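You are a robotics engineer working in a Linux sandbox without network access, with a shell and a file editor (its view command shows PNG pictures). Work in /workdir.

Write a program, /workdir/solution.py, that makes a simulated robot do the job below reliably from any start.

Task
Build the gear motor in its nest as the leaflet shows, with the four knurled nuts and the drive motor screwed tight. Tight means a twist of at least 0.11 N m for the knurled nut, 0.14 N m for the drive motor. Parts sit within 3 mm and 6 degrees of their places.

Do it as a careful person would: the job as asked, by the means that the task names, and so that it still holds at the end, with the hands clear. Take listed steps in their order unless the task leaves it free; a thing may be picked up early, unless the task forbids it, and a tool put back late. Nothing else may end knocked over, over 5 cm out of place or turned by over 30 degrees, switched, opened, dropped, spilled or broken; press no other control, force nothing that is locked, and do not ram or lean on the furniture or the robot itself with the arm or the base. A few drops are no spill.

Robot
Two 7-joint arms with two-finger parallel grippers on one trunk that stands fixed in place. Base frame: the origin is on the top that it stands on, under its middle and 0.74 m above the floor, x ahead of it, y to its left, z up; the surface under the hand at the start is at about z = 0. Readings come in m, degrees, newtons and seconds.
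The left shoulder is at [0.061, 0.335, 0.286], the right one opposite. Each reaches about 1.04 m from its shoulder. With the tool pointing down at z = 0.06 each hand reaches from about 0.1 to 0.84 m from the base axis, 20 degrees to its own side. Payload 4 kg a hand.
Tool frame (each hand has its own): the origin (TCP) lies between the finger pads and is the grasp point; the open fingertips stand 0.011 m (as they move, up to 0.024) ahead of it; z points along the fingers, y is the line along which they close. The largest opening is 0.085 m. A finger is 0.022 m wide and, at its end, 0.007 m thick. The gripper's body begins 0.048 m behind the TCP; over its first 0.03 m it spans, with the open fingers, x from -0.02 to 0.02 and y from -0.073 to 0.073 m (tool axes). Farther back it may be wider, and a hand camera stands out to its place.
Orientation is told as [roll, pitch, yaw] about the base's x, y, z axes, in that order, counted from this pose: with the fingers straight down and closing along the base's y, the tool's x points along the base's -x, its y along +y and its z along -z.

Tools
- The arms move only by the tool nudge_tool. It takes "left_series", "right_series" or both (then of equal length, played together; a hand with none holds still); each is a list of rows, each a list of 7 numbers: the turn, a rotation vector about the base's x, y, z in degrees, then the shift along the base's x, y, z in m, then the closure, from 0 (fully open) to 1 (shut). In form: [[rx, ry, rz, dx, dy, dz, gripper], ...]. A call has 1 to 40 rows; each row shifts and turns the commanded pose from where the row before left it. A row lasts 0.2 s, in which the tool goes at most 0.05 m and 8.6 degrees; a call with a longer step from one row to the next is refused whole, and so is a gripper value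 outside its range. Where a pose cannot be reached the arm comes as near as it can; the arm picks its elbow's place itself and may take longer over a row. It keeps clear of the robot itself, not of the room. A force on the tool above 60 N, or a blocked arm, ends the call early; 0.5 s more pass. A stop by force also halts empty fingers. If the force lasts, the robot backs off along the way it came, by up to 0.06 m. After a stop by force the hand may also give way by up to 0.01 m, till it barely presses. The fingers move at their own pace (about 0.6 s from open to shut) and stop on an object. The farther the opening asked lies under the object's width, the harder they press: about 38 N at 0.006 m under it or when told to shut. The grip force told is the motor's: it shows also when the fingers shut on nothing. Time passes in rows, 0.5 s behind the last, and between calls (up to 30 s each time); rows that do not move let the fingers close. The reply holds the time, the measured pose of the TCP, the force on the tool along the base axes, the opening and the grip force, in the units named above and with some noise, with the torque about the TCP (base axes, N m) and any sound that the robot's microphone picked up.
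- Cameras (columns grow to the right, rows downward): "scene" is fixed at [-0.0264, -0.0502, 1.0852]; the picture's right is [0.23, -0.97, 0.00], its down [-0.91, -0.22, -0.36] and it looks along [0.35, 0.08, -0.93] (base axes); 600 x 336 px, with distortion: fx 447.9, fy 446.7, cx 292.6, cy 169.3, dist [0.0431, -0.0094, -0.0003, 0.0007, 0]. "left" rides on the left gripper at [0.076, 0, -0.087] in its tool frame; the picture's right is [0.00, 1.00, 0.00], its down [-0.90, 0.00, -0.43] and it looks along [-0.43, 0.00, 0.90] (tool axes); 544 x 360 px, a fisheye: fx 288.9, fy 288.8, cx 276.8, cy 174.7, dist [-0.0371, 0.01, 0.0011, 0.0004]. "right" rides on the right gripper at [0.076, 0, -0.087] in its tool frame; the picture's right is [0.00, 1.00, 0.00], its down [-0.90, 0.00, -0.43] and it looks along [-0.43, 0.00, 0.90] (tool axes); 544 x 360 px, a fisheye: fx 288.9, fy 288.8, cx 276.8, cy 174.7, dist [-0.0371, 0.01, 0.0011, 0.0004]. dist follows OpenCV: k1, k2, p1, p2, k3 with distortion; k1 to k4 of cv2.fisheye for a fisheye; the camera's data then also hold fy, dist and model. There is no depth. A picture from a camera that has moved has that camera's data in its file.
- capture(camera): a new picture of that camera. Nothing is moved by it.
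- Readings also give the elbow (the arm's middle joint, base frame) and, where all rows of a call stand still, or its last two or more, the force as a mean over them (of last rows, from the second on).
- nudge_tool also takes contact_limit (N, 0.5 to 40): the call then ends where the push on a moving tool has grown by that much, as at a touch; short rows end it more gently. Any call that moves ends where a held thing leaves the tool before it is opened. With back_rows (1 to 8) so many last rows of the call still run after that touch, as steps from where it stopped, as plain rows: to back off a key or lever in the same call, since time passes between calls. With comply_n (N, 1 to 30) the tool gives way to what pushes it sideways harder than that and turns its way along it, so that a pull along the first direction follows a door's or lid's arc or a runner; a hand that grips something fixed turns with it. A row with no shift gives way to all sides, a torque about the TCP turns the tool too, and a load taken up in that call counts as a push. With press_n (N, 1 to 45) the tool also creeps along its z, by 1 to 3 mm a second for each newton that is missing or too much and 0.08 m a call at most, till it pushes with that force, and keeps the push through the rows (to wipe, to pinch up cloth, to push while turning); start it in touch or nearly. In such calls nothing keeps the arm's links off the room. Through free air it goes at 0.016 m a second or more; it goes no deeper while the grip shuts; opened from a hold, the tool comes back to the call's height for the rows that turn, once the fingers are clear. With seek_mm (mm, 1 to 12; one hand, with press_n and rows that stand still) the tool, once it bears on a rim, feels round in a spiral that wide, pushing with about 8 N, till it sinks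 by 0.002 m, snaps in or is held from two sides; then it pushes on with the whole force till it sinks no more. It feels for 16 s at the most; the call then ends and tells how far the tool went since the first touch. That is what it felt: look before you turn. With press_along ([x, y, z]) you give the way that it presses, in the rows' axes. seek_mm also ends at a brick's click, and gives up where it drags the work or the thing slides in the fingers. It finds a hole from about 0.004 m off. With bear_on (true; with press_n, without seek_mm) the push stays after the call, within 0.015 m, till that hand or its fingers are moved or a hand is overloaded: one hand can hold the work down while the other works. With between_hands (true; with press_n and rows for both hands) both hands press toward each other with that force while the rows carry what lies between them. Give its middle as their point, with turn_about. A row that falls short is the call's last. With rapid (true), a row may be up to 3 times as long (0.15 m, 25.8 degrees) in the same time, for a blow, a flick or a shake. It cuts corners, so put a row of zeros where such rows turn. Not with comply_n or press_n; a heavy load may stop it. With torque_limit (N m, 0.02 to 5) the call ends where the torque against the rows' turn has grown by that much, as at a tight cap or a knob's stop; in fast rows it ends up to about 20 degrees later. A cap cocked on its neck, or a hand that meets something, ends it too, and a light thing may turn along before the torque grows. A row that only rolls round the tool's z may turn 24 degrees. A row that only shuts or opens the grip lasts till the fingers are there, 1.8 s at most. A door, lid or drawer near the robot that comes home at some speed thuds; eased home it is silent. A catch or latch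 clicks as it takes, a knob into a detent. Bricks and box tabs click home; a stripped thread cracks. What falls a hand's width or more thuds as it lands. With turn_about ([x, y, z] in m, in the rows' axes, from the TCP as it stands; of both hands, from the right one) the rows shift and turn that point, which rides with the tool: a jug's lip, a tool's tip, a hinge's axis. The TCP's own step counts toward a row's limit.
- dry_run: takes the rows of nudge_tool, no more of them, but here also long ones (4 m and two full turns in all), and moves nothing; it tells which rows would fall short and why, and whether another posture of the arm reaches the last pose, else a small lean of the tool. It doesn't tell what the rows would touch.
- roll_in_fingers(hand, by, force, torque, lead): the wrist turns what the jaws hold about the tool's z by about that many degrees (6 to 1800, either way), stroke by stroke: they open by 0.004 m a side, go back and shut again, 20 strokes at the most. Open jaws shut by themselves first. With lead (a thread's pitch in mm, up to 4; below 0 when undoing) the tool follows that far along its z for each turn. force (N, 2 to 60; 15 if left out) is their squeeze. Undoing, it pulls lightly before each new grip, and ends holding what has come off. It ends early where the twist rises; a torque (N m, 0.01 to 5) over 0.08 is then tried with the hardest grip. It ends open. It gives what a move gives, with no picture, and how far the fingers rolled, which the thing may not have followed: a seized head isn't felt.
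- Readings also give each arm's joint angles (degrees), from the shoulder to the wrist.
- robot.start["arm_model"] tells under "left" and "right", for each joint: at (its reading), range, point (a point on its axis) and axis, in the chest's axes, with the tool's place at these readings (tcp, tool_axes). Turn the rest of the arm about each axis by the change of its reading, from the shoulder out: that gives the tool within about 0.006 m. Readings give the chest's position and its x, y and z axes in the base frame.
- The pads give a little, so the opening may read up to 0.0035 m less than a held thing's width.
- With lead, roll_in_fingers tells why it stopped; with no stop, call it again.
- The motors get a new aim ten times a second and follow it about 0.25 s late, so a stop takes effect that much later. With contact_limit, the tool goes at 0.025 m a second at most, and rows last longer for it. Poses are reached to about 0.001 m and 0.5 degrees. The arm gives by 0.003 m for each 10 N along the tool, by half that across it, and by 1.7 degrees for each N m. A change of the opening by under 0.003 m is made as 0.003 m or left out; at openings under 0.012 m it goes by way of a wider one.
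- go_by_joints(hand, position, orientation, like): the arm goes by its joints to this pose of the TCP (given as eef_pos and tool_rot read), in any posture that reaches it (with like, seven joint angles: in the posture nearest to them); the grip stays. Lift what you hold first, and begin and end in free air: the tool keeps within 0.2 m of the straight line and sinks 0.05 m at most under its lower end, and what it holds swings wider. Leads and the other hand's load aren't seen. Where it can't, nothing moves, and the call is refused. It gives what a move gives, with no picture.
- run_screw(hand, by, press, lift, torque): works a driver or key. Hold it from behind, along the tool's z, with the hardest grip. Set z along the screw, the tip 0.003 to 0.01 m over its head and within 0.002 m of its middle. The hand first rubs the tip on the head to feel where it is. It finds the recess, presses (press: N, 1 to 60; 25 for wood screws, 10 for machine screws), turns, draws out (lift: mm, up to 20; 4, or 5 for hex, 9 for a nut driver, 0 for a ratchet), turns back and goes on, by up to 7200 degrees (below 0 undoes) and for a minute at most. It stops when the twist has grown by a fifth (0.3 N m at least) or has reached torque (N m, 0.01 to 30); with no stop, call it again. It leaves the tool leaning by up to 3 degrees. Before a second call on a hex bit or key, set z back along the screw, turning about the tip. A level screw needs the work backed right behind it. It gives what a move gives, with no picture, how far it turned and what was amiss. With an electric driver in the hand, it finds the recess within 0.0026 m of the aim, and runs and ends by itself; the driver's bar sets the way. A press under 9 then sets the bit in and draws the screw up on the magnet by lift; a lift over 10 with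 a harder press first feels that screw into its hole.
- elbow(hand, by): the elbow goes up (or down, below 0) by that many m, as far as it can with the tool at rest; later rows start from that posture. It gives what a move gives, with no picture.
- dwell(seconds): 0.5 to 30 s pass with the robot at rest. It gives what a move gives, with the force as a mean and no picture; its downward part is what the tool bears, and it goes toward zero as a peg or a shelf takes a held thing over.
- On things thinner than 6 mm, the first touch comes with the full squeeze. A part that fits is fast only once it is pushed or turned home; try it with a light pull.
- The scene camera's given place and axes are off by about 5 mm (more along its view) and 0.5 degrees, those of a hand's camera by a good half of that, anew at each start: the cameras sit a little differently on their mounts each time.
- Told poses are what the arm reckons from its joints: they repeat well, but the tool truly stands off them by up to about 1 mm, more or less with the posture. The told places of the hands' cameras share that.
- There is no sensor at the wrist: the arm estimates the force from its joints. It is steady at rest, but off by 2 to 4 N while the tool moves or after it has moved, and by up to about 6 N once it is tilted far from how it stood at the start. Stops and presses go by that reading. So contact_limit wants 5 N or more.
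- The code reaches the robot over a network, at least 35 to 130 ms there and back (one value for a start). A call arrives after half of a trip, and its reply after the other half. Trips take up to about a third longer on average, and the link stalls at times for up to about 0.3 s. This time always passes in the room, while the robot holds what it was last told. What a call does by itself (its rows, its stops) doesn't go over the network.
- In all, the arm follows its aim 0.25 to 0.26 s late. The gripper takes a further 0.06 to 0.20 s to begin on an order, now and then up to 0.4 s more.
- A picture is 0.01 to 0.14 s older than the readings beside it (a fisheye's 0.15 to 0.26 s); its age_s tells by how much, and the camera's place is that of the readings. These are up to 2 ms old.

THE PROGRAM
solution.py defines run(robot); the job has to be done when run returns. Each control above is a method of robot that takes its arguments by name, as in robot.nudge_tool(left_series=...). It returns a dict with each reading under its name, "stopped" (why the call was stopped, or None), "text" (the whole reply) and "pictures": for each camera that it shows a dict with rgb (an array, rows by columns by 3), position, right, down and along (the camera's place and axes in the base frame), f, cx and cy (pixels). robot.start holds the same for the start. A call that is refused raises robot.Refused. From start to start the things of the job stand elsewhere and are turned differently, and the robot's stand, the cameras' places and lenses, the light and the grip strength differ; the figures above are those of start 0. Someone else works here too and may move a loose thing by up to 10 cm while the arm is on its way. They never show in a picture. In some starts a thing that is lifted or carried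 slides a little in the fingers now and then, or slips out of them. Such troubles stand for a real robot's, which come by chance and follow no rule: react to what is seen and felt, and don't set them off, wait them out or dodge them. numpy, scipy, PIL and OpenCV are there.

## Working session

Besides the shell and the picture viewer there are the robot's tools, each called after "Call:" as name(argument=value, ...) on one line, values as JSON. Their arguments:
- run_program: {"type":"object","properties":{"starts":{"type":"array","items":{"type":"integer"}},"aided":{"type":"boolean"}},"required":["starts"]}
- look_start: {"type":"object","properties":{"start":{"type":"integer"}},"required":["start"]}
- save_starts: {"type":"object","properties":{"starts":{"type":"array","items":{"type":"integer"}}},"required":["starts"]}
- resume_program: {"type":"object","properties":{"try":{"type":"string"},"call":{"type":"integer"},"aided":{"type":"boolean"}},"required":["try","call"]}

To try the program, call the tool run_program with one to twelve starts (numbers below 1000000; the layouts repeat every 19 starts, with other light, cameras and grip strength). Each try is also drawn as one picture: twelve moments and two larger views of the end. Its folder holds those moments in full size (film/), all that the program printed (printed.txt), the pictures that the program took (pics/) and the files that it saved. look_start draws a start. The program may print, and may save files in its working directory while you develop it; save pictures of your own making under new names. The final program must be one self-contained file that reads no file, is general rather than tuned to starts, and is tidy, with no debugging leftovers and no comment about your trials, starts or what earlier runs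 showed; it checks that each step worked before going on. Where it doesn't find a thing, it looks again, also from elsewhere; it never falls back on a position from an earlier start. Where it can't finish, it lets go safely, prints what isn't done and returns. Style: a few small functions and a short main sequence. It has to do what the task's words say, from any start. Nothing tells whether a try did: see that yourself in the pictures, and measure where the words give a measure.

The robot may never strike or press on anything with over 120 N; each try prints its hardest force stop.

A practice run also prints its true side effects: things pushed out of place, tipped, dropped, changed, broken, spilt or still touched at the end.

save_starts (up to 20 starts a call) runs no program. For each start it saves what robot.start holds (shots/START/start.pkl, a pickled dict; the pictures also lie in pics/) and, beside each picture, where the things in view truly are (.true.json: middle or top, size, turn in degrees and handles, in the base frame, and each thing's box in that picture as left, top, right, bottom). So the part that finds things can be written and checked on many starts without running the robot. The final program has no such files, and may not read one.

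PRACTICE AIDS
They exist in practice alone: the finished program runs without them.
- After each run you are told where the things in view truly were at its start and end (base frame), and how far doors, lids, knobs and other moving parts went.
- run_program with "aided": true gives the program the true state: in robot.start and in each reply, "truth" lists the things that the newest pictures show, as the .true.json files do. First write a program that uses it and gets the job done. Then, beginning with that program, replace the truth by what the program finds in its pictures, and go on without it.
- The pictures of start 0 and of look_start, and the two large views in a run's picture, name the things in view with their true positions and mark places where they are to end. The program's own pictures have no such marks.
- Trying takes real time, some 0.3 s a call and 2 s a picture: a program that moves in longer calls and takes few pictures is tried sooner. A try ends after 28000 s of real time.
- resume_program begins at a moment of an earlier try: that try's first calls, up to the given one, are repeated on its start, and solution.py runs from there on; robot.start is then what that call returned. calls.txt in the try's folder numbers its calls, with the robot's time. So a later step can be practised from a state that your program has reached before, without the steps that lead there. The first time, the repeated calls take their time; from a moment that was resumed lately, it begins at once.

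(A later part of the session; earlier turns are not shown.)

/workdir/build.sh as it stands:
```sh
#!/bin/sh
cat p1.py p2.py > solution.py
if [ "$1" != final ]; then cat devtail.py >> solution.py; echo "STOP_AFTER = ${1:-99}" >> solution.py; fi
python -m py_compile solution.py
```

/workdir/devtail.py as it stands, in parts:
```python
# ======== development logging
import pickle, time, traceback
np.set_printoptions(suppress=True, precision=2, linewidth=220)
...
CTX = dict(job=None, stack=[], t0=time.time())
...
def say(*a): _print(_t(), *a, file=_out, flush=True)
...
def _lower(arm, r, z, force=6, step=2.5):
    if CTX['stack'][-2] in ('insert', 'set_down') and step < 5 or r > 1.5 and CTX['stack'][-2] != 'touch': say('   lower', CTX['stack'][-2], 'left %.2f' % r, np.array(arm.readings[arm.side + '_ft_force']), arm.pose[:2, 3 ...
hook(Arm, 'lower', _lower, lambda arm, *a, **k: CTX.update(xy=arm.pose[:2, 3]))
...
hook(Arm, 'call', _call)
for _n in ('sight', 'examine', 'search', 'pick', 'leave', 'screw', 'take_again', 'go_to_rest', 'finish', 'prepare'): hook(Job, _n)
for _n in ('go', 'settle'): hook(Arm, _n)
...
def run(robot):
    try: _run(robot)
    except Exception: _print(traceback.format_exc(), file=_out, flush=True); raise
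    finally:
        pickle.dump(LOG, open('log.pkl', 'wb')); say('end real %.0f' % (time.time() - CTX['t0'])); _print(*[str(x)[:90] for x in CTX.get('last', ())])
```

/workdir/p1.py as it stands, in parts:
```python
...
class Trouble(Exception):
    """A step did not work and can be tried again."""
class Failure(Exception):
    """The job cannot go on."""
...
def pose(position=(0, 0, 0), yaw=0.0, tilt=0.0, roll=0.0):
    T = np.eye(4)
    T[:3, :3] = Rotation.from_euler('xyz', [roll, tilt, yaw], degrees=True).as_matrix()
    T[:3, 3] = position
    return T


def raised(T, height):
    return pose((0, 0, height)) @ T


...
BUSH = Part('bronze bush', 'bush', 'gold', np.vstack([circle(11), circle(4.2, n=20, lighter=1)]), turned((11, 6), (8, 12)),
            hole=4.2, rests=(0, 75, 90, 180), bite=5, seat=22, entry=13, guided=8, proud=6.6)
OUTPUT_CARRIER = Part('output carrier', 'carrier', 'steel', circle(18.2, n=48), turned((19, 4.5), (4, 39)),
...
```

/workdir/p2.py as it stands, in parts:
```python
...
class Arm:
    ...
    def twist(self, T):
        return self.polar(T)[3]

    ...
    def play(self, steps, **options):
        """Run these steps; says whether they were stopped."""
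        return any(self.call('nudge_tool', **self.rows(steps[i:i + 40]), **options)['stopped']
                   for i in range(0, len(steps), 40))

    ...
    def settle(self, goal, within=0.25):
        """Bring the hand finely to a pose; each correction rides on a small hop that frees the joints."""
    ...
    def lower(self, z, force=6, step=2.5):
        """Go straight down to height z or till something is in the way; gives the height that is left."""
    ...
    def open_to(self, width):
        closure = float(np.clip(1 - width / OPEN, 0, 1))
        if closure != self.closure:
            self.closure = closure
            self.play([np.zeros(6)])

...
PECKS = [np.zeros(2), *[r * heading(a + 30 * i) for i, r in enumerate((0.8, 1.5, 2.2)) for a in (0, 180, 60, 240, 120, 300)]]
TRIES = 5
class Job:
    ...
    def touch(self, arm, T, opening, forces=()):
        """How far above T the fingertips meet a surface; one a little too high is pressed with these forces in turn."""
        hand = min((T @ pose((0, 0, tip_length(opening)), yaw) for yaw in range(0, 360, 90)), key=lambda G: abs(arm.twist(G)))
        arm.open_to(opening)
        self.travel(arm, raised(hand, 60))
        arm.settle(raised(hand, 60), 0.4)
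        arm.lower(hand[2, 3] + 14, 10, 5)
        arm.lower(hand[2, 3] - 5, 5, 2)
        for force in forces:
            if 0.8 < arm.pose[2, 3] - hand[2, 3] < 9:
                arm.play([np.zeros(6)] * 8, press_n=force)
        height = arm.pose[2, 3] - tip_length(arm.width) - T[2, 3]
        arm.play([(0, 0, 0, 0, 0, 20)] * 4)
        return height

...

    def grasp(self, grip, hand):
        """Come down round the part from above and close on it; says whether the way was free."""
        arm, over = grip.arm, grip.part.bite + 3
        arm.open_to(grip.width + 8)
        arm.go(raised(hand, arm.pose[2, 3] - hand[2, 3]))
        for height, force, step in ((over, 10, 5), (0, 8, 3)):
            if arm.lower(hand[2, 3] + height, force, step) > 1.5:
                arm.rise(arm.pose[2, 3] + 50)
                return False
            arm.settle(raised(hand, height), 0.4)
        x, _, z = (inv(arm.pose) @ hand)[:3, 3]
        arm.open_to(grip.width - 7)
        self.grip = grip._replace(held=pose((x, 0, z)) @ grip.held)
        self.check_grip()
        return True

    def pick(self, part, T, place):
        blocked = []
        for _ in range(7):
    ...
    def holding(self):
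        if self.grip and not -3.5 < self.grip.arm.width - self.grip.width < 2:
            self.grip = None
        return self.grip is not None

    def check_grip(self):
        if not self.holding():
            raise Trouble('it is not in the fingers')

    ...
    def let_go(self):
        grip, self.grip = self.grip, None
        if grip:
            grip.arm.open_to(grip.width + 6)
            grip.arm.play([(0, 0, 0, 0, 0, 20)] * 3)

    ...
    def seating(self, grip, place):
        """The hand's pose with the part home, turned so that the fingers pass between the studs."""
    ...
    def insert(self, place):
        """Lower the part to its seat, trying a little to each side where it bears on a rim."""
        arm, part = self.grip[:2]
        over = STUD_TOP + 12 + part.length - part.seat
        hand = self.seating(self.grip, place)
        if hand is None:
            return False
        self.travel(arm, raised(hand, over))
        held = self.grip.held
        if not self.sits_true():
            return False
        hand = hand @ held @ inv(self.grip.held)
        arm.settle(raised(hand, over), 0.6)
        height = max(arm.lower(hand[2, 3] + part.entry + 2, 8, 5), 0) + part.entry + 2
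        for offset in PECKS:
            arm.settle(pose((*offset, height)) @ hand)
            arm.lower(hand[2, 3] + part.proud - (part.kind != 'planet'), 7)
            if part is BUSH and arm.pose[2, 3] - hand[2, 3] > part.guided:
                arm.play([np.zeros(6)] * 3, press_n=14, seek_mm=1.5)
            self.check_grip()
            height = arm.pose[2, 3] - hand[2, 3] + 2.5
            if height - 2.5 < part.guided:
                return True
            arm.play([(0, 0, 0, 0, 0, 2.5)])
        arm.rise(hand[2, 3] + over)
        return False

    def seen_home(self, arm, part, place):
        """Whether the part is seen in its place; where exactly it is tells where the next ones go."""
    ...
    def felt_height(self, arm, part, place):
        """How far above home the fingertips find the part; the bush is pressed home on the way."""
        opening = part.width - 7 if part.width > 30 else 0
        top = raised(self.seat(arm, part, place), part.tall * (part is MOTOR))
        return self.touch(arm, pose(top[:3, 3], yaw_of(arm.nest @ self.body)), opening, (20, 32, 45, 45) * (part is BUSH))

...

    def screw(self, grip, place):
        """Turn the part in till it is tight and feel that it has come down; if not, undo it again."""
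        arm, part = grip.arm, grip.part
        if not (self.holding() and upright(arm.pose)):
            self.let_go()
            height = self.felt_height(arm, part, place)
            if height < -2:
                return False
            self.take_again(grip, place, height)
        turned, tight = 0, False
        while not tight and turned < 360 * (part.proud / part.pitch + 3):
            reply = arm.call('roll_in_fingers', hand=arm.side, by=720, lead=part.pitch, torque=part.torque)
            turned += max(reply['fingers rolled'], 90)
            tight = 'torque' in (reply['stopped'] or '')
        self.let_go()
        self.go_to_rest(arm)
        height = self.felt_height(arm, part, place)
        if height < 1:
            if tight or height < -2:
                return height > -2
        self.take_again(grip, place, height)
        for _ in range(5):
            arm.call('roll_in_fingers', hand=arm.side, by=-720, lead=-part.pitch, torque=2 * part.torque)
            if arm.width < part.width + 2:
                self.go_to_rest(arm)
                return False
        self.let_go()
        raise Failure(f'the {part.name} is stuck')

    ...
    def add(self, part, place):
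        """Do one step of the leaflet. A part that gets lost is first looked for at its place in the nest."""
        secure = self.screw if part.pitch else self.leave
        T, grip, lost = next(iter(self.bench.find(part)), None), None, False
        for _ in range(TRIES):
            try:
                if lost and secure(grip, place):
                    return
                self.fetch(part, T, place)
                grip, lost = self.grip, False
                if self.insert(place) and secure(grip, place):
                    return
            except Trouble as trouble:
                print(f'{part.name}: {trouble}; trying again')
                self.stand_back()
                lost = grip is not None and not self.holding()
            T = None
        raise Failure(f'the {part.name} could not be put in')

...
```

```bash
cd /workdir && python - <<'E'
s=open('p1.py').read()
s=s.replace("bite=5, seat=22, entry=13, guided=8, proud=6.6)","bite=5, seat=22, entry=13)")
open('p1.py','w').write(s)
s=open('p2.py').read()
s=s.replace('''    def grasp(self, grip, hand):
        """Come down round the part from above and close on it; says whether the way was free."""
        arm, over = grip.arm, grip.part.bite + 3
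        arm.open_to(grip.width + 8)
''','''    def grasp(self, grip, hand, spare=8):
        """Come down round the part from above and close on it; says whether the way was free."""
        arm, over = grip.arm, grip.part.bite + 3
        arm.open_to(grip.width + spare)
''')
s=s.replace('''        self.grip = grip._replace(held=pose((x, 0, z)) @ grip.held)
        self.check_grip()
        return True
''','''        self.grip = grip._replace(held=pose((x, 0, z)) @ grip.held)
        if not self.holding():
            arm.open_to(grip.width + spare)
            raise Trouble('the fingers did not get hold of it')
        return True
''')
s=s.replace('''        for offset in PECKS:
            arm.settle(pose((*offset, height)) @ hand)
            arm.lower(hand[2, 3] + part.proud - (part.kind != 'planet'), 7)
            if part is BUSH and arm.pose[2, 3] - hand[2, 3] > part.guided:
                arm.play([np.zeros(6)] * 3, press_n=14, seek_mm=1.5)
''','''        for offset in PECKS:
            arm.settle(pose((*offset, height)) @ hand)
            if part is BUSH:
                return True
            arm.lower(hand[2, 3] + part.proud - (part.kind != 'planet'), 7)
''')
s=s.replace('''        """Lower the part to its seat, trying a little to each side where it bears on a rim."""''','''        """Lower the part to its seat, trying a little to each side where it bears on a rim; the bush, to its hole."""''')
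s=s.replace('''    def screw(self, grip, place):''','''    def press_in(self, grip, place):
        """Feel the bush into its hole and press it home; if it leans, stand it up by closing on it crosswise."""
        arm, part = grip.arm, grip.part
        hand = self.seating(grip, place)
        for _ in range(TRIES):
            if self.holding():
                arm.play([np.zeros(6)] * 3, press_n=12, seek_mm=1.5)
                self.let_go()
            height = self.felt_height(arm, part, place)
            if height < -2:
                return False
            if height < 1.5:
                self.seen_home(arm, part, place)
                return True
            hand = min((hand @ pose(yaw=turn) for turn in (90, -90)), key=lambda G: abs(arm.twist(G)))
            self.grasp(grip, raised(hand, 3), part.width)
        self.let_go()
        raise Failure(f'the {part.name} is stuck')

    def screw(self, grip, place):''')
s=s.replace("        secure = self.screw if part.pitch else self.leave\n","        secure = {'screw': self.screw, 'bush': self.press_in}.get(part.kind, self.leave)\n")
s=s.replace("if 0.8 < arm.pose[2, 3] - hand[2, 3] < 9:","if 0.8 < arm.pose[2, 3] - hand[2, 3] < 8.5:")
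open('p2.py','w').write(s)
s=open('devtail.py').read()
s=s.replace("'leave', 'screw',","'leave', 'screw', 'press_in',")
s=s.replace("say('end real %.0f' % (time.time() - CTX['t0']))","say('end real %.0f' % (time.time() - CTX['t0']), 'MB', resource.getrusage(resource.RUSAGE_SELF).ru_maxrss // 1024)").replace("import pickle, time, traceback","import pickle, resource, time, traceback")
s=s.replace("if CTX['stack'][-2] in ('insert', 'set_down') and step < 5 or r > 1.5 and CTX['stack'][-2] != 'touch':","if CTX['stack'][-2] == 'touch' and step == 2 and r > 6.5: say('   felt %.1f' % (r - 5))\n    if CTX['stack'][-2] in ('insert', 'set_down') and step < 5 or r > 1.5 and CTX['stack'][-2] != 'touch':")
open('devtail.py','w').write(s)
E
grep -n "colours" p1.py p2.py | grep -v "^p1.py:.*def \|\*colours"
cat > bushtail.py <<'E'


# ======== fault injection: aim the bush off along the hand's x, and push it onto the rim
_press_in = Job.press_in
def press_in(job, grip, place):
    if job.holding() and not CTX.get('injected'):
        CTX['injected'] = 1; arm = grip.arm; rng = np.random.default_rng()
        kind = rng.choice(['aim', 'aim', 'tip']); e = rng.choice([-1, 1]) * rng.uniform(0.6, 1.3)
        say('INJECT', kind, e)
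        arm.settle(arm.pose @ pose((e, 0, 0)))
        if kind == 'tip':
            arm.lower(arm.pose[2, 3] - 9, 7); job.let_go()
    return _press_in(job, grip, place)
Job.press_in = press_in
E
./build.sh 3 && cat bushtail.py >> solution.py && python -m py_compile solution.py
```

```text
p1.py:253:        """Masks of the parts' colours, 0 to 255; the green mat tells the cast and the strength of the light."""
p1.py:423:    """Maps of these colours at height z, from 0 to 1; steep views count most."""
p1.py:430:            total = total + weight * np.array([view.sample(pixels, view.colours[c]) for c in colours])
p1.py:486:                filled = shown * view.colours['mat'][v, u] == 0
```

Call:
run_program(starts=[0,4,5,7,8,9,11,12,14,15,16,2], aided=true)

```text
start 0: the program ran to its end; ended at 464 s after 294 calls; force stops 0; side effects: none; picture: runs/028_start0/film.png
truly, at the start (base frame, m): output flange middle [0.24, 0.224, 0.036], turned -173.0 degrees; bronze bush middle [0.384, 0.192, 0.009], turned 31.0 degrees; output carrier middle [0.249, 0.065, 0.027], turned -43.0 degrees; black carrier middle [0.4, -0.215, 0.049], turned -92.0 degrees; brass planet gear middle [0.378, 0.245, 0.005], turned 144.0 degrees; brass planet gear middle [0.32, -0.141, 0.005], turned 169.0 degrees; brass planet gear middle [0.25, 0.136, 0.005], turned -12.0 degrees; white planet gear middle [0.38, 0.078, 0.005], turned -46.0 degrees; white planet gear middle [0.353, -0.272, 0.005], turned 84.0 degrees; white planet gear middle [0.188, -0.28, 0.005], turned -100.0 degrees; grey ring gear middle [0.305, 0.426, 0.012], turned -25.0 degrees; black ring gear middle [0.247, -0.348, 0.008], turned -36.0 degrees; motor plate middle [0.505, -0.27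, 0.006], turned -43.0 degrees; knurled nut middle [0.36, -0.456, 0.007], turned -91.0 degrees; knurled nut middle [0.415, -0.09, 0.007], turned -4.0 degrees; knurled nut middle [0.182, -0.158, 0.007], turned -150.0 degrees
truly, at the end (base frame, m): output flange middle [0.341, 0.001, 0.068], turned 180.0 degrees; bronze bush middle [0.341, 0.001, 0.045], turned 1.0 degrees; output carrier middle [0.341, 0.001, 0.043], turned -87.0 degrees; black carrier middle [0.4, -0.215, 0.049], turned -92.0 degrees; brass planet gear middle [0.378, 0.245, 0.005], turned 144.0 degrees; brass planet gear middle [0.32, -0.141, 0.005], turned 169.0 degrees; brass planet gear middle [0.25, 0.136, 0.005], turned -12.0 degrees; white planet gear middle [0.38, 0.078, 0.005], turned -46.0 degrees; white planet gear middle [0.353, -0.272, 0.005], turned 84.0 degrees; white planet gear middle [0.188, -0.28, 0.005], turned -100.0 degrees; grey ring gear middle [0.305, 0.426, 0.012], turned -25.0 degrees; black ring gear middle [0.247, -0.348, 0.008], turned -36.0 degrees; motor plate middle [0.505, -0.27, 0.006], turned -43.0 degrees; knurled nut middle [0.36, -0.456, 0.007], turned -91.0 degrees; knurled nut middle [0.415, -0.09, 0.007], turned -4.0 degrees; knurled nut middle [0.182, -0.158, 0.007], turned -150.0 degrees
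Stopped: DEV END. Not done: brass planet gear, brass planet gear, brass planet gear, grey ring gear, black carrier, wh

start 4: the program ran to its end; ended at 478 s after 271 calls; force stops 0; side effects: none; picture: runs/028_start4/film.png
truly, at the start (base frame, m): output flange middle [0.359, 0.307, 0.036], turned -69.0 degrees; bronze bush middle [0.209, 0.176, 0.009], turned -21.0 degrees; output carrier middle [0.243, -0.257, 0.027], turned 23.0 degrees; black carrier middle [0.4, -0.215, 0.049], turned -92.0 degrees; brass planet gear middle [0.256, 0.018, 0.005], turned -43.0 degrees; brass planet gear middle [0.068, 0.25, 0.005], turned -158.0 degrees; brass planet gear middle [0.215, 0.405, 0.005], turned 118.0 degrees; white planet gear middle [0.228, -0.32, 0.005], turned 137.0 degrees; white planet gear middle [0.447, -0.262, 0.005], turned 66.0 degrees; white planet gear middle [0.352, -0.149, 0.005], turned -154.0 degrees; grey ring gear middle [0.357, 0.156, 0.012], turned -15.0 degrees; black ring gear middle [0.285, -0.102, 0.008], turned -79.0 degrees; motor plate middle [0.435, 0.002, 0.006], turned -107.0 degrees; knurled nut middle [0.131, -0.286, 0.007], turned -66.0 degrees; knurled nut middle [0.308, -0.289, 0.007], turned 72.0 degrees; knurled nut middle [0.54, -0.171, 0.007], turned 22.0 degrees
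truly, at the end (base frame, m): output flange middle [0.34, 0.0, 0.068], turned 180.0 degrees; output carrier middle [0.34, 0.0, 0.043], turned -91.0 degrees; black carrier middle [0.4, -0.215, 0.049], turned -92.0 degrees; brass planet gear middle [0.256, 0.018, 0.005], turned -43.0 degrees; brass planet gear middle [0.068, 0.25, 0.005], turned -158.0 degrees; brass planet gear middle [0.215, 0.405, 0.005], turned 118.0 degrees; white planet gear middle [0.228, -0.32, 0.005], turned 137.0 degrees; white planet gear middle [0.447, -0.262, 0.005], turned 66.0 degrees; white planet gear middle [0.352, -0.149, 0.005], turned -154.0 degrees; grey ring gear middle [0.357, 0.156, 0.012], turned -15.0 degrees; black ring gear middle [0.285, -0.102, 0.008], turned -79.0 degrees; motor plate middle [0.435, 0.002, 0.006], turned -107.0 degrees; knurled nut middle [0.131, -0.286, 0.007], turned -66.0 degrees; knurled nut middle [0.308, -0.289, 0.007], turned 72.0 degrees; knurled nut middle [0.54, -0.171, 0.007], turned 22.0 degrees; knurled nut middle [0.301, -0.232, 0.007], turned 114.0 degrees
Stopped: DEV END. Not done: brass planet gear, brass planet gear, brass planet gear, grey ring gear, black carrier, wh

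start 5: the program ran to its end; ended at 470 s after 283 calls; force stops 0; side effects: none; picture: runs/028_start5/film.png
truly, at the start (base frame, m): output flange middle [0.314, 0.298, 0.036], turned 86.0 degrees; bronze bush middle [0.326, 0.113, 0.009], turned 101.0 degrees; output carrier middle [0.209, -0.005, 0.027], turned 30.0 degrees; black carrier middle [0.4, -0.215, 0.049], turned -92.0 degrees; brass planet gear middle [0.433, 0.135, 0.005], turned 36.0 degrees; brass planet gear middle [0.345, 0.073, 0.005], turned 144.0 degrees; brass planet gear middle [0.193, 0.377, 0.005], turned -79.0 degrees; white planet gear middle [0.373, -0.071, 0.005], turned -3.0 degrees; white planet gear middle [0.213, -0.175, 0.005], turned 69.0 degrees; white planet gear middle [0.258, -0.079, 0.005], turned -136.0 degrees; grey ring gear middle [0.087, 0.154, 0.012], turned 134.0 degrees; black ring gear middle [0.206, -0.265, 0.008], turned -35.0 degrees; motor plate middle [0.125, -0.012, 0.006], turned -173.0 degrees; knurled nut middle [0.454, -0.335, 0.007], turned 90.0 degrees; knurled nut middle [0.362, -0.311, 0.007], turned 106.0 degrees; knurled nut middle [0.326, -0.186, 0.007], turned -140.0 degrees
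truly, at the end (base frame, m): output flange middle [0.341, 0.0, 0.068], turned 90.0 degrees; bronze bush middle [0.341, 0.0, 0.045], turned 59.0 degrees; output carrier middle [0.341, 0.001, 0.043], turned 149.0 degrees; black carrier middle [0.4, -0.215, 0.049], turned -92.0 degrees; brass planet gear middle [0.433, 0.135, 0.005], turned 36.0 degrees; brass planet gear middle [0.345, 0.073, 0.005], turned 144.0 degrees; brass planet gear middle [0.193, 0.377, 0.005], turned -79.0 degrees; white planet gear middle [0.373, -0.071, 0.005], turned -3.0 degrees; white planet gear middle [0.213, -0.175, 0.005], turned 69.0 degrees; white planet gear middle [0.258, -0.079, 0.005], turned -136.0 degrees; grey ring gear middle [0.087, 0.154, 0.012], turned 134.0 degrees; black ring gear middle [0.206, -0.265, 0.008], turned -35.0 degrees; motor plate middle [0.125, -0.012, 0.006], turned -173.0 degrees; knurled nut middle [0.454, -0.335, 0.007], turned 90.0 degrees; knurled nut middle [0.362, -0.311, 0.007], turned 106.0 degrees; knurled nut middle [0.326, -0.186, 0.007], turned -140.0 degrees
Stopped: DEV END. Not done: brass planet gear, brass planet gear, brass planet gear, grey ring gear, black carrier, wh

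start 7: the program ran to its end; ended at 474 s after 299 calls; force stops 0; side effects: none; picture: runs/028_start7/film.png
truly, at the start (base frame, m): output flange middle [0.301, 0.429, 0.036], turned -61.0 degrees; bronze bush middle [0.254, 0.241, 0.009], turned -171.0 degrees; output carrier middle [0.23, 0.078, 0.027], turned -12.0 degrees; black carrier middle [0.4, -0.115, 0.049], turned -92.0 degrees; brass planet gear middle [0.31, 0.173, 0.005], turned 73.0 degrees; brass planet gear middle [0.203, 0.232, 0.005], turned -81.0 degrees; brass planet gear middle [0.398, 0.193, 0.005], turned 47.0 degrees; white planet gear middle [0.056, -0.224, 0.005], turned -78.0 degrees; white planet gear middle [0.245, -0.426, 0.005], turned -102.0 degrees; white planet gear middle [0.47, -0.047, 0.005], turned -160.0 degrees; grey ring gear middle [0.25, 0.303, 0.012], turned -78.0 degrees; black ring gear middle [0.303, -0.061, 0.008], turned -28.0 degrees; motor plate middle [0.147, 0.066, 0.006], turned -83.0 degrees; knurled nut middle [0.49, -0.279, 0.007], turned -43.0 degrees; knurled nut middle [0.271, -0.196, 0.007], turned -159.0 degrees; knurled nut middle [0.258, -0.249, 0.007], turned -37.0 degrees
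truly, at the end (base frame, m): output flange middle [0.34, 0.1, 0.068], turned -90.0 degrees; bronze bush middle [0.34, 0.1, 0.045], turned -164.0 degrees; output carrier middle [0.34, 0.1, 0.043], turned -90.0 degrees; black carrier middle [0.4, -0.115, 0.049], turned -92.0 degrees; brass planet gear middle [0.31, 0.173, 0.005], turned 73.0 degrees; brass planet gear middle [0.203, 0.232, 0.005], turned -81.0 degrees; brass planet gear middle [0.398, 0.193, 0.005], turned 47.0 degrees; white planet gear middle [0.056, -0.224, 0.005], turned -78.0 degrees; white planet gear middle [0.245, -0.426, 0.005], turned -102.0 degrees; white planet gear middle [0.47, -0.047, 0.005], turned -160.0 degrees; grey ring gear middle [0.25, 0.303, 0.012], turned -78.0 degrees; black ring gear middle [0.303, -0.061, 0.008], turned -28.0 degrees; motor plate middle [0.147, 0.066, 0.006], turned -83.0 degrees; knurled nut middle [0.49, -0.279, 0.007], turned -43.0 degrees; knurled nut middle [0.271, -0.196, 0.007], turned -159.0 degrees; knurled nut middle [0.258, -0.249, 0.007], turned -37.0 degrees
Stopped: DEV END. Not done: brass planet gear, brass planet gear, brass planet gear, grey ring gear, black carrier, wh

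start 8: the program ran to its end; ended at 516 s after 329 calls; force stops 0; side effects: none; picture: runs/028_start8/film.png
truly, at the start (base frame, m): output flange middle [0.183, -0.248, 0.036], turned 105.0 degrees; bronze bush middle [0.409, -0.252, 0.009], turned 178.0 degrees; output carrier middle [0.768, -0.018, 0.027], turned -175.0 degrees; black carrier middle [0.665, 0.05, 0.049], turned -2.0 degrees; brass planet gear middle [0.356, -0.014, 0.005], turned 47.0 degrees; brass planet gear middle [0.299, 0.008, 0.005], turned -112.0 degrees; brass planet gear middle [0.345, -0.08, 0.005], turned 24.0 degrees; white planet gear middle [0.751, -0.082, 0.005], turned -106.0 degrees; white planet gear middle [0.546, 0.104, 0.005], turned -70.0 degrees; white planet gear middle [0.885, -0.124, 0.005], turned 146.0 degrees; grey ring gear middle [0.393, -0.137, 0.012], turned 9.0 degrees; black ring gear middle [0.509, -0.096, 0.008], turned 177.0 degrees; motor plate middle [0.671, -0.097, 0.006], turned -8.0 degrees; knurled nut middle [0.867, -0.217, 0.007], turned 39.0 degrees; knurled nut middle [0.651, 0.11, 0.007], turned -49.0 degrees; knurled nut middle [0.652, -0.199, 0.007], turned 83.0 degrees
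truly, at the end (base frame, m): output flange middle [0.449, -0.009, 0.068], turned 90.0 degrees; bronze bush middle [0.454, -0.009, 0.056], turned -90.0 degrees; output carrier middle [0.768, -0.018, 0.027], turned -175.0 degrees; black carrier middle [0.665, 0.05, 0.049], turned -2.0 degrees; brass planet gear middle [0.356, -0.014, 0.005], turned 47.0 degrees; brass planet gear middle [0.299, 0.008, 0.005], turned -112.0 degrees; brass planet gear middle [0.345, -0.08, 0.005], turned 24.0 degrees; white planet gear middle [0.751, -0.082, 0.005], turned -106.0 degrees; white planet gear middle [0.546, 0.104, 0.005], turned -70.0 degrees; white planet gear middle [0.885, -0.124, 0.005], turned 146.0 degrees; grey ring gear middle [0.393, -0.137, 0.012], turned 9.0 degrees; black ring gear middle [0.509, -0.096, 0.008], turned 177.0 degrees; motor plate middle [0.671, -0.097, 0.006], turned -8.0 degrees; knurled nut middle [0.867, -0.217, 0.007], turned 39.0 degrees; knurled nut middle [0.651, 0.11, 0.007], turned -49.0 degrees; knurled nut middle [0.652, -0.199, 0.007], turned 83.0 degrees
Stopped: the bronze bush could not be put in. Not done: bronze bush, output carrier, brass planet gear, brass planet gear, brass planet gear, grey

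start 9: the program ran to its end; ended at 574 s after 361 calls; force stops 0; side effects: none; picture: runs/028_start9/film.png
truly, at the start (base frame, m): output flange middle [0.361, 0.378, 0.036], turned -66.0 degrees; bronze bush middle [0.268, 0.415, 0.009], turned 78.0 degrees; output carrier middle [0.248, -0.305, 0.027], turned 3.0 degrees; black carrier middle [0.4, -0.115, 0.049], turned -92.0 degrees; brass planet gear middle [0.514, 0.295, 0.005], turned 116.0 degrees; brass planet gear middle [0.22, 0.232, 0.005], turned 53.0 degrees; brass planet gear middle [0.207, 0.342, 0.005], turned -74.0 degrees; white planet gear middle [0.373, -0.359, 0.005], turned -103.0 degrees; white planet gear middle [0.215, 0.132, 0.005], turned 125.0 degrees; white planet gear middle [0.526, 0.029, 0.005], turned 44.0 degrees; grey ring gear middle [0.489, 0.168, 0.012], turned 103.0 degrees; black ring gear middle [0.382, 0.239, 0.008], turned 37.0 degrees; motor plate middle [0.435, 0.054, 0.006], turned -119.0 degrees; knurled nut middle [0.185, -0.101, 0.007], turned -125.0 degrees; knurled nut middle [0.458, -0.228, 0.007], turned -109.0 degrees; knurled nut middle [0.332, -0.113, 0.007], turned -34.0 degrees
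truly, at the end (base frame, m): output flange middle [0.34, 0.1, 0.068], turned -90.0 degrees; output carrier middle [0.34, 0.099, 0.043], turned 151.0 degrees; black carrier middle [0.4, -0.115, 0.049], turned -92.0 degrees; brass planet gear middle [0.514, 0.295, 0.005], turned 116.0 degrees; brass planet gear middle [0.22, 0.232, 0.005], turned 53.0 degrees; brass planet gear middle [0.207, 0.342, 0.005], turned -74.0 degrees; white planet gear middle [0.373, -0.359, 0.005], turned -103.0 degrees; white planet gear middle [0.215, 0.132, 0.005], turned 125.0 degrees; white planet gear middle [0.526, 0.029, 0.005], turned 44.0 degrees; grey ring gear middle [0.489, 0.168, 0.012], turned 103.0 degrees; black ring gear middle [0.382, 0.239, 0.008], turned 37.0 degrees; motor plate middle [0.435, 0.054, 0.006], turned -119.0 degrees; knurled nut middle [0.185, -0.101, 0.007], turned -125.0 degrees; knurled nut middle [0.458, -0.228, 0.007], turned -109.0 degrees; knurled nut middle [0.332, -0.113, 0.007], turned -34.0 degrees; knurled nut middle [0.286, -0.125, 0.007], turned 37.0 degrees
Stopped: DEV END. Not done: brass planet gear, brass planet gear, brass planet gear, grey ring gear, black carrier, wh

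start 11: the program ran to its end; ended at 824 s after 491 calls; force stops 0; side effects: none; picture: runs/028_start11/film.png
truly, at the start (base frame, m): output flange middle [0.136, -0.077, 0.036], turned -131.0 degrees; bronze bush middle [0.35, 0.203, 0.009], turned -95.0 degrees; output carrier middle [0.284, -0.327, 0.027], turned -25.0 degrees; black carrier middle [0.4, -0.165, 0.049], turned -92.0 degrees; brass planet gear middle [0.278, 0.278, 0.005], turned 14.0 degrees; brass planet gear middle [0.363, 0.38, 0.005], turned -135.0 degrees; brass planet gear middle [0.459, 0.3, 0.005], turned -37.0 degrees; white planet gear middle [0.19, 0.076, 0.005], turned 79.0 degrees; white planet gear middle [0.527, -0.151, 0.005], turned -16.0 degrees; white planet gear middle [0.201, -0.246, 0.005], turned 16.0 degrees; grey ring gear middle [0.156, 0.209, 0.012], turned -72.0 degrees; black ring gear middle [0.465, -0.041, 0.008], turned 101.0 degrees; motor plate middle [0.491, -0.318, 0.006], turned 167.0 degrees; knurled nut middle [0.331, -0.047, 0.007], turned 163.0 degrees; knurled nut middle [0.339, -0.242, 0.007], turned 111.0 degrees; knurled nut middle [0.103, -0.207, 0.007], turned -60.0 degrees
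truly, at the end (base frame, m): output flange middle [0.34, 0.049, 0.068], turned 0.0 degrees; output carrier middle [0.34, 0.049, 0.043], turned 29.0 degrees; black carrier middle [0.4, -0.165, 0.049], turned -92.0 degrees; brass planet gear middle [0.278, 0.278, 0.005], turned 14.0 degrees; brass planet gear middle [0.363, 0.38, 0.005], turned -135.0 degrees; brass planet gear middle [0.459, 0.3, 0.005], turned -37.0 degrees; white planet gear middle [0.19, 0.076, 0.005], turned 79.0 degrees; white planet gear middle [0.527, -0.151, 0.005], turned -16.0 degrees; white planet gear middle [0.201, -0.246, 0.005], turned 16.0 degrees; grey ring gear middle [0.156, 0.209, 0.012], turned -72.0 degrees; black ring gear middle [0.465, -0.041, 0.008], turned 101.0 degrees; motor plate middle [0.491, -0.318, 0.006], turned 167.0 degrees; knurled nut middle [0.331, -0.047, 0.007], turned 163.0 degrees; knurled nut middle [0.339, -0.242, 0.007], turned 111.0 degrees; knurled nut middle [0.103, -0.207, 0.007], turned -60.0 degrees; knurled nut middle [0.336, -0.202, 0.007], turned 76.0 degrees
Stopped: DEV END. Not done: brass planet gear, brass planet gear, brass planet gear, grey ring gear, black carrier, wh

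start 12: the program ran to its end; ended at 485 s after 307 calls; force stops 0; side effects: none; picture: runs/028_start12/film.png
truly, at the start (base frame, m): output flange middle [0.177, 0.317, 0.036], turned -101.0 degrees; bronze bush middle [0.416, 0.165, 0.009], turned 144.0 degrees; output carrier middle [0.264, 0.018, 0.027], turned -16.0 degrees; black carrier middle [0.35, -0.065, 0.049], turned -92.0 degrees; brass planet gear middle [0.299, 0.253, 0.005], turned -68.0 degrees; brass planet gear middle [0.254, 0.319, 0.005], turned -138.0 degrees; brass planet gear middle [0.169, 0.207, 0.005], turned 131.0 degrees; white planet gear middle [0.468, -0.071, 0.005], turned -77.0 degrees; white planet gear middle [0.167, -0.091, 0.005], turned 80.0 degrees; white planet gear middle [0.369, 0.117, 0.005], turned -57.0 degrees; grey ring gear middle [0.425, 0.411, 0.012], turned 16.0 degrees; black ring gear middle [0.084, 0.118, 0.008], turned -7.0 degrees; motor plate middle [0.551, -0.151, 0.006], turned -158.0 degrees; knurled nut middle [0.125, 0.043, 0.007], turned 21.0 degrees; knurled nut middle [0.231, 0.09, 0.007], turned -63.0 degrees; knurled nut middle [0.295, -0.209, 0.007], turned -165.0 degrees
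truly, at the end (base frame, m): output flange middle [0.29, 0.15, 0.068], turned 90.0 degrees; output carrier middle [0.291, 0.15, 0.043], turned 30.0 degrees; black carrier middle [0.35, -0.065, 0.049], turned -92.0 degrees; brass planet gear middle [0.299, 0.253, 0.005], turned -68.0 degrees; brass planet gear middle [0.254, 0.319, 0.005], turned -138.0 degrees; brass planet gear middle [0.169, 0.207, 0.005], turned 131.0 degrees; white planet gear middle [0.468, -0.071, 0.005], turned -77.0 degrees; white planet gear middle [0.167, -0.091, 0.005], turned 80.0 degrees; white planet gear middle [0.369, 0.117, 0.005], turned -57.0 degrees; grey ring gear middle [0.425, 0.411, 0.012], turned 16.0 degrees; black ring gear middle [0.084, 0.118, 0.008], turned -7.0 degrees; motor plate middle [0.551, -0.151, 0.006], turned -158.0 degrees; knurled nut middle [0.125, 0.043, 0.007], turned 21.0 degrees; knurled nut middle [0.231, 0.09, 0.007], turned -63.0 degrees; knurled nut middle [0.295, -0.209, 0.007], turned -165.0 degrees; knurled nut middle [0.171, -0.333, 0.007], turned -6.0 degrees
Stopped: DEV END. Not done: brass planet gear, brass planet gear, brass planet gear, grey ring gear, black carrier, wh

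start 14: the program ran to its end; ended at 452 s after 278 calls; force stops 0; side effects: none; picture: runs/028_start14/film.png
truly, at the start (base frame, m): output flange middle [0.404, 0.23, 0.036], turned -129.0 degrees; bronze bush middle [0.298, 0.012, 0.009], turned 73.0 degrees; output carrier middle [0.192, 0.004, 0.027], turned 142.0 degrees; black carrier middle [0.4, -0.115, 0.049], turned -92.0 degrees; brass planet gear middle [0.208, 0.423, 0.005], turned -146.0 degrees; brass planet gear middle [0.216, 0.162, 0.005], turned 8.0 degrees; brass planet gear middle [0.386, 0.433, 0.005], turned 31.0 degrees; white planet gear middle [0.261, 0.14, 0.005], turned 101.0 degrees; white planet gear middle [0.35, -0.185, 0.005], turned -158.0 degrees; white planet gear middle [0.309, -0.078, 0.005], turned 51.0 degrees; grey ring gear middle [0.492, 0.131, 0.012], turned -21.0 degrees; black ring gear middle [0.497, -0.307, 0.008], turned -67.0 degrees; motor plate middle [0.205, -0.21, 0.006], turned -170.0 degrees; knurled nut middle [0.418, -0.369, 0.007], turned 57.0 degrees; knurled nut middle [0.249, -0.086, 0.007], turned 96.0 degrees; knurled nut middle [0.477, -0.224, 0.007], turned 83.0 degrees
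truly, at the end (base frame, m): output flange middle [0.339, 0.1, 0.068], turned -90.0 degrees; output carrier middle [0.339, 0.1, 0.043], turned 151.0 degrees; black carrier middle [0.4, -0.115, 0.049], turned -92.0 degrees; brass planet gear middle [0.208, 0.423, 0.005], turned -146.0 degrees; brass planet gear middle [0.216, 0.162, 0.005], turned 8.0 degrees; brass planet gear middle [0.386, 0.433, 0.005], turned 31.0 degrees; white planet gear middle [0.261, 0.14, 0.005], turned 101.0 degrees; white planet gear middle [0.35, -0.185, 0.005], turned -158.0 degrees; white planet gear middle [0.309, -0.078, 0.005], turned 51.0 degrees; grey ring gear middle [0.492, 0.131, 0.012], turned -21.0 degrees; black ring gear middle [0.497, -0.307, 0.008], turned -67.0 degrees; motor plate middle [0.205, -0.21, 0.006], turned -170.0 degrees; knurled nut middle [0.418, -0.369, 0.007], turned 57.0 degrees; knurled nut middle [0.249, -0.086, 0.007], turned 96.0 degrees; knurled nut middle [0.477, -0.224, 0.007], turned 83.0 degrees; knurled nut middle [0.095, -0.217, 0.007], turned -99.0 degrees
Stopped: DEV END. Not done: brass planet gear, brass planet gear, brass planet gear, grey ring gear, black carrier, wh

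start 15: the program ran to its end; ended at 675 s after 418 calls; force stops 0; side effects: none; picture: runs/028_start15/film.png
truly, at the start (base frame, m): output flange middle [0.25, 0.012, 0.036], turned 163.0 degrees; bronze bush middle [0.211, 0.362, 0.009], turned -109.0 degrees; output carrier middle [0.376, 0.249, 0.027], turned -42.0 degrees; black carrier middle [0.4, -0.165, 0.049], turned -92.0 degrees; brass planet gear middle [0.218, 0.125, 0.005], turned -95.0 degrees; brass planet gear middle [0.26, 0.347, 0.005], turned -104.0 degrees; brass planet gear middle [0.189, 0.081, 0.005], turned 141.0 degrees; white planet gear middle [0.324, -0.255, 0.005], turned -36.0 degrees; white planet gear middle [0.147, 0.1, 0.005], turned 66.0 degrees; white planet gear middle [0.352, -0.16, 0.005], turned -30.0 degrees; grey ring gear middle [0.464, 0.03, 0.012], turned -71.0 degrees; black ring gear middle [0.241, -0.263, 0.008], turned -165.0 degrees; motor plate middle [0.114, -0.226, 0.006], turned 167.0 degrees; knurled nut middle [0.219, -0.129, 0.007], turned 161.0 degrees; knurled nut middle [0.355, -0.298, 0.007], turned -100.0 degrees; knurled nut middle [0.123, -0.065, 0.007], turned 95.0 degrees
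truly, at the end (base frame, m): output flange middle [0.34, 0.051, 0.068], turned 90.0 degrees; output carrier middle [0.341, 0.051, 0.043], turned 150.0 degrees; black carrier middle [0.4, -0.165, 0.049], turned -92.0 degrees; brass planet gear middle [0.218, 0.125, 0.005], turned -95.0 degrees; brass planet gear middle [0.26, 0.347, 0.005], turned -104.0 degrees; brass planet gear middle [0.189, 0.081, 0.005], turned 141.0 degrees; white planet gear middle [0.324, -0.255, 0.005], turned -36.0 degrees; white planet gear middle [0.147, 0.1, 0.005], turned 66.0 degrees; white planet gear middle [0.352, -0.16, 0.005], turned -30.0 degrees; grey ring gear middle [0.464, 0.03, 0.012], turned -71.0 degrees; black ring gear middle [0.241, -0.263, 0.008], turned -165.0 degrees; motor plate middle [0.114, -0.226, 0.006], turned 167.0 degrees; knurled nut middle [0.219, -0.129, 0.007], turned 161.0 degrees; knurled nut middle [0.355, -0.298, 0.007], turned -100.0 degrees; knurled nut middle [0.123, -0.065, 0.007], turned 95.0 degrees; knurled nut middle [0.461, -0.065, 0.007], turned 86.0 degrees
Stopped: DEV END. Not done: brass planet gear, brass planet gear, brass planet gear, grey ring gear, black carrier, wh

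start 16: the program ran to its end; ended at 1291 s after 797 calls; force stops 0; side effects: none; picture: runs/028_start16/film.png
truly, at the start (base frame, m): output flange middle [0.35, 0.113, 0.036], turned -152.0 degrees; bronze bush middle [0.307, 0.509, 0.009], turned -109.0 degrees; output carrier middle [0.115, 0.122, 0.027], turned -97.0 degrees; black carrier middle [0.3, -0.065, 0.049], turned -92.0 degrees; brass planet gear middle [0.381, 0.304, 0.005], turned 6.0 degrees; brass planet gear middle [0.374, 0.179, 0.005], turned 12.0 degrees; brass planet gear middle [0.131, 0.355, 0.005], turned -165.0 degrees; white planet gear middle [0.291, 0.324, 0.005], turned -109.0 degrees; white planet gear middle [0.226, -0.274, 0.005], turned 79.0 degrees; white planet gear middle [0.1, -0.055, 0.005], turned -138.0 degrees; grey ring gear middle [0.404, 0.446, 0.012], turned 27.0 degrees; black ring gear middle [0.18, 0.054, 0.008], turned -6.0 degrees; motor plate middle [0.346, -0.263, 0.006], turned 179.0 degrees; knurled nut middle [0.351, -0.144, 0.007], turned 76.0 degrees; knurled nut middle [0.352, 0.018, 0.007], turned -105.0 degrees; knurled nut middle [0.215, -0.221, 0.007], turned -158.0 degrees
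truly, at the end (base frame, m): output flange middle [0.24, 0.149, 0.068], turned 0.0 degrees; bronze bush middle [0.24, 0.149, 0.045], turned 30.0 degrees; output carrier middle [0.241, 0.15, 0.043], turned 31.0 degrees; black carrier middle [0.3, -0.065, 0.049], turned -92.0 degrees; brass planet gear middle [0.381, 0.304, 0.005], turned 6.0 degrees; brass planet gear middle [0.374, 0.179, 0.005], turned 12.0 degrees; brass planet gear middle [0.131, 0.355, 0.005], turned -165.0 degrees; white planet gear middle [0.291, 0.324, 0.005], turned -109.0 degrees; white planet gear middle [0.226, -0.274, 0.005], turned 79.0 degrees; white planet gear middle [0.1, -0.055, 0.005], turned -138.0 degrees; grey ring gear middle [0.404, 0.446, 0.012], turned 27.0 degrees; black ring gear middle [0.18, 0.054, 0.008], turned -6.0 degrees; motor plate middle [0.346, -0.263, 0.006], turned 179.0 degrees; knurled nut middle [0.351, -0.144, 0.007], turned 76.0 degrees; knurled nut middle [0.352, 0.018, 0.007], turned -105.0 degrees; knurled nut middle [0.215, -0.221, 0.007], turned -158.0 degrees
Stopped: DEV END. Not done: brass planet gear, brass planet gear, brass planet gear, grey ring gear, black carrier, wh

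start 2: the program ran to its end; ended at 526 s after 317 calls; force stops 0; side effects: none; picture: runs/028_start2/film.png
truly, at the start (base frame, m): output flange middle [0.443, 0.362, 0.036], turned -162.0 degrees; bronze bush middle [0.231, 0.4, 0.009], turned 116.0 degrees; output carrier middle [0.115, -0.157, 0.027], turned -15.0 degrees; black carrier middle [0.4, -0.115, 0.049], turned -92.0 degrees; brass planet gear middle [0.165, 0.162, 0.005], turned 28.0 degrees; brass planet gear middle [0.231, 0.103, 0.005], turned -94.0 degrees; brass planet gear middle [0.377, 0.379, 0.005], turned -59.0 degrees; white planet gear middle [0.223, 0.283, 0.005], turned 49.0 degrees; white planet gear middle [0.505, 0.062, 0.005], turned -41.0 degrees; white planet gear middle [0.217, -0.243, 0.005], turned 85.0 degrees; grey ring gear middle [0.466, 0.176, 0.012], turned -58.0 degrees; black ring gear middle [0.254, -0.116, 0.008], turned -170.0 degrees; motor plate middle [0.487, -0.123, 0.006], turned 86.0 degrees; knurled nut middle [0.361, -0.25, 0.007], turned 151.0 degrees; knurled nut middle [0.36, 0.004, 0.007], turned 50.0 degrees; knurled nut middle [0.279, -0.209, 0.007], turned -80.0 degrees
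truly, at the end (base frame, m): output flange middle [0.34, 0.1, 0.068], turned -180.0 degrees; output carrier middle [0.341, 0.1, 0.043], turned 29.0 degrees; black carrier middle [0.4, -0.115, 0.049], turned -92.0 degrees; brass planet gear middle [0.165, 0.162, 0.005], turned 28.0 degrees; brass planet gear middle [0.231, 0.103, 0.005], turned -94.0 degrees; brass planet gear middle [0.377, 0.379, 0.005], turned -59.0 degrees; white planet gear middle [0.223, 0.283, 0.005], turned 49.0 degrees; white planet gear middle [0.505, 0.062, 0.005], turned -41.0 degrees; white planet gear middle [0.217, -0.243, 0.005], turned 85.0 degrees; grey ring gear middle [0.466, 0.176, 0.012], turned -58.0 degrees; black ring gear middle [0.254, -0.116, 0.008], turned -170.0 degrees; motor plate middle [0.487, -0.123, 0.006], turned 86.0 degrees; knurled nut middle [0.361, -0.25, 0.007], turned 151.0 degrees; knurled nut middle [0.36, 0.004, 0.007], turned 50.0 degrees; knurled nut middle [0.279, -0.209, 0.007], turned -80.0 degrees; knurled nut middle [0.33, -0.327, 0.007], turned -39.0 degrees
Stopped: DEV END. Not done: brass planet gear, brass planet gear, brass planet gear, grey ring gear, black carrier, wh
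```

```bash
cd /workdir && ls && wc -l p1.py p2.py && ls runs | tail -15 && grep -n -E "TROUBLE|INJECT|felt|touch|press" runs/028_start8/log.txt | head -80
```

```text
__pycache__
build.sh
bushtail.py
devtail.py
mon.py
montage.py
off.py
old
p1.py
p2.py
pics
runs
shots
solution.py
start0
t_a.py
t_b.py
t_c.py
t_det.py
t_e.py
t_g.py
t_h.py
t_held.py
t_insp.py
t_mem.py
t_mv.py
t_plan.py
t_r.py
t_s.py
t_s2.py
t_s3.py
t_s4.py
t_tr.py
t_x.py
t_y.py
t_z.py
truth.py
v
vl.py
  566 p1.py
  791 p2.py
 1357 total
027_start5
027_start7
027_start8
028_start0
028_start11
028_start12
028_start14
028_start15
028_start16
028_start2
028_start4
028_start5
028_start7
028_start8
028_start9
2:  152    touch -0.06
6:  201    touch 0.65
25:  301    touch -0.39
36:  354 INJECT tip -0.7491246749078735
38:  370    felt 12.2
39:  372    touch 12.24
40:  386    TROUBLE ['press_in', 'grasp'] the fingers did not get hold of it
42:  401    felt 12.9
43:  403    touch 12.94
44:  419    TROUBLE ['press_in', 'grasp'] the fingers did not get hold of it
46:  433    felt 14.5
47:  434    touch 14.54
48:  445    TROUBLE ['press_in', 'grasp'] the fingers did not get hold of it
50:  463    felt 11.4
51:  465    touch 11.44
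52:  479    TROUBLE ['press_in', 'grasp'] the fingers did not get hold of it
54:  495    felt 11.7
55:  497    touch 11.74
56:  511    TROUBLE ['press_in', 'grasp'] the fingers did not get hold of it
```

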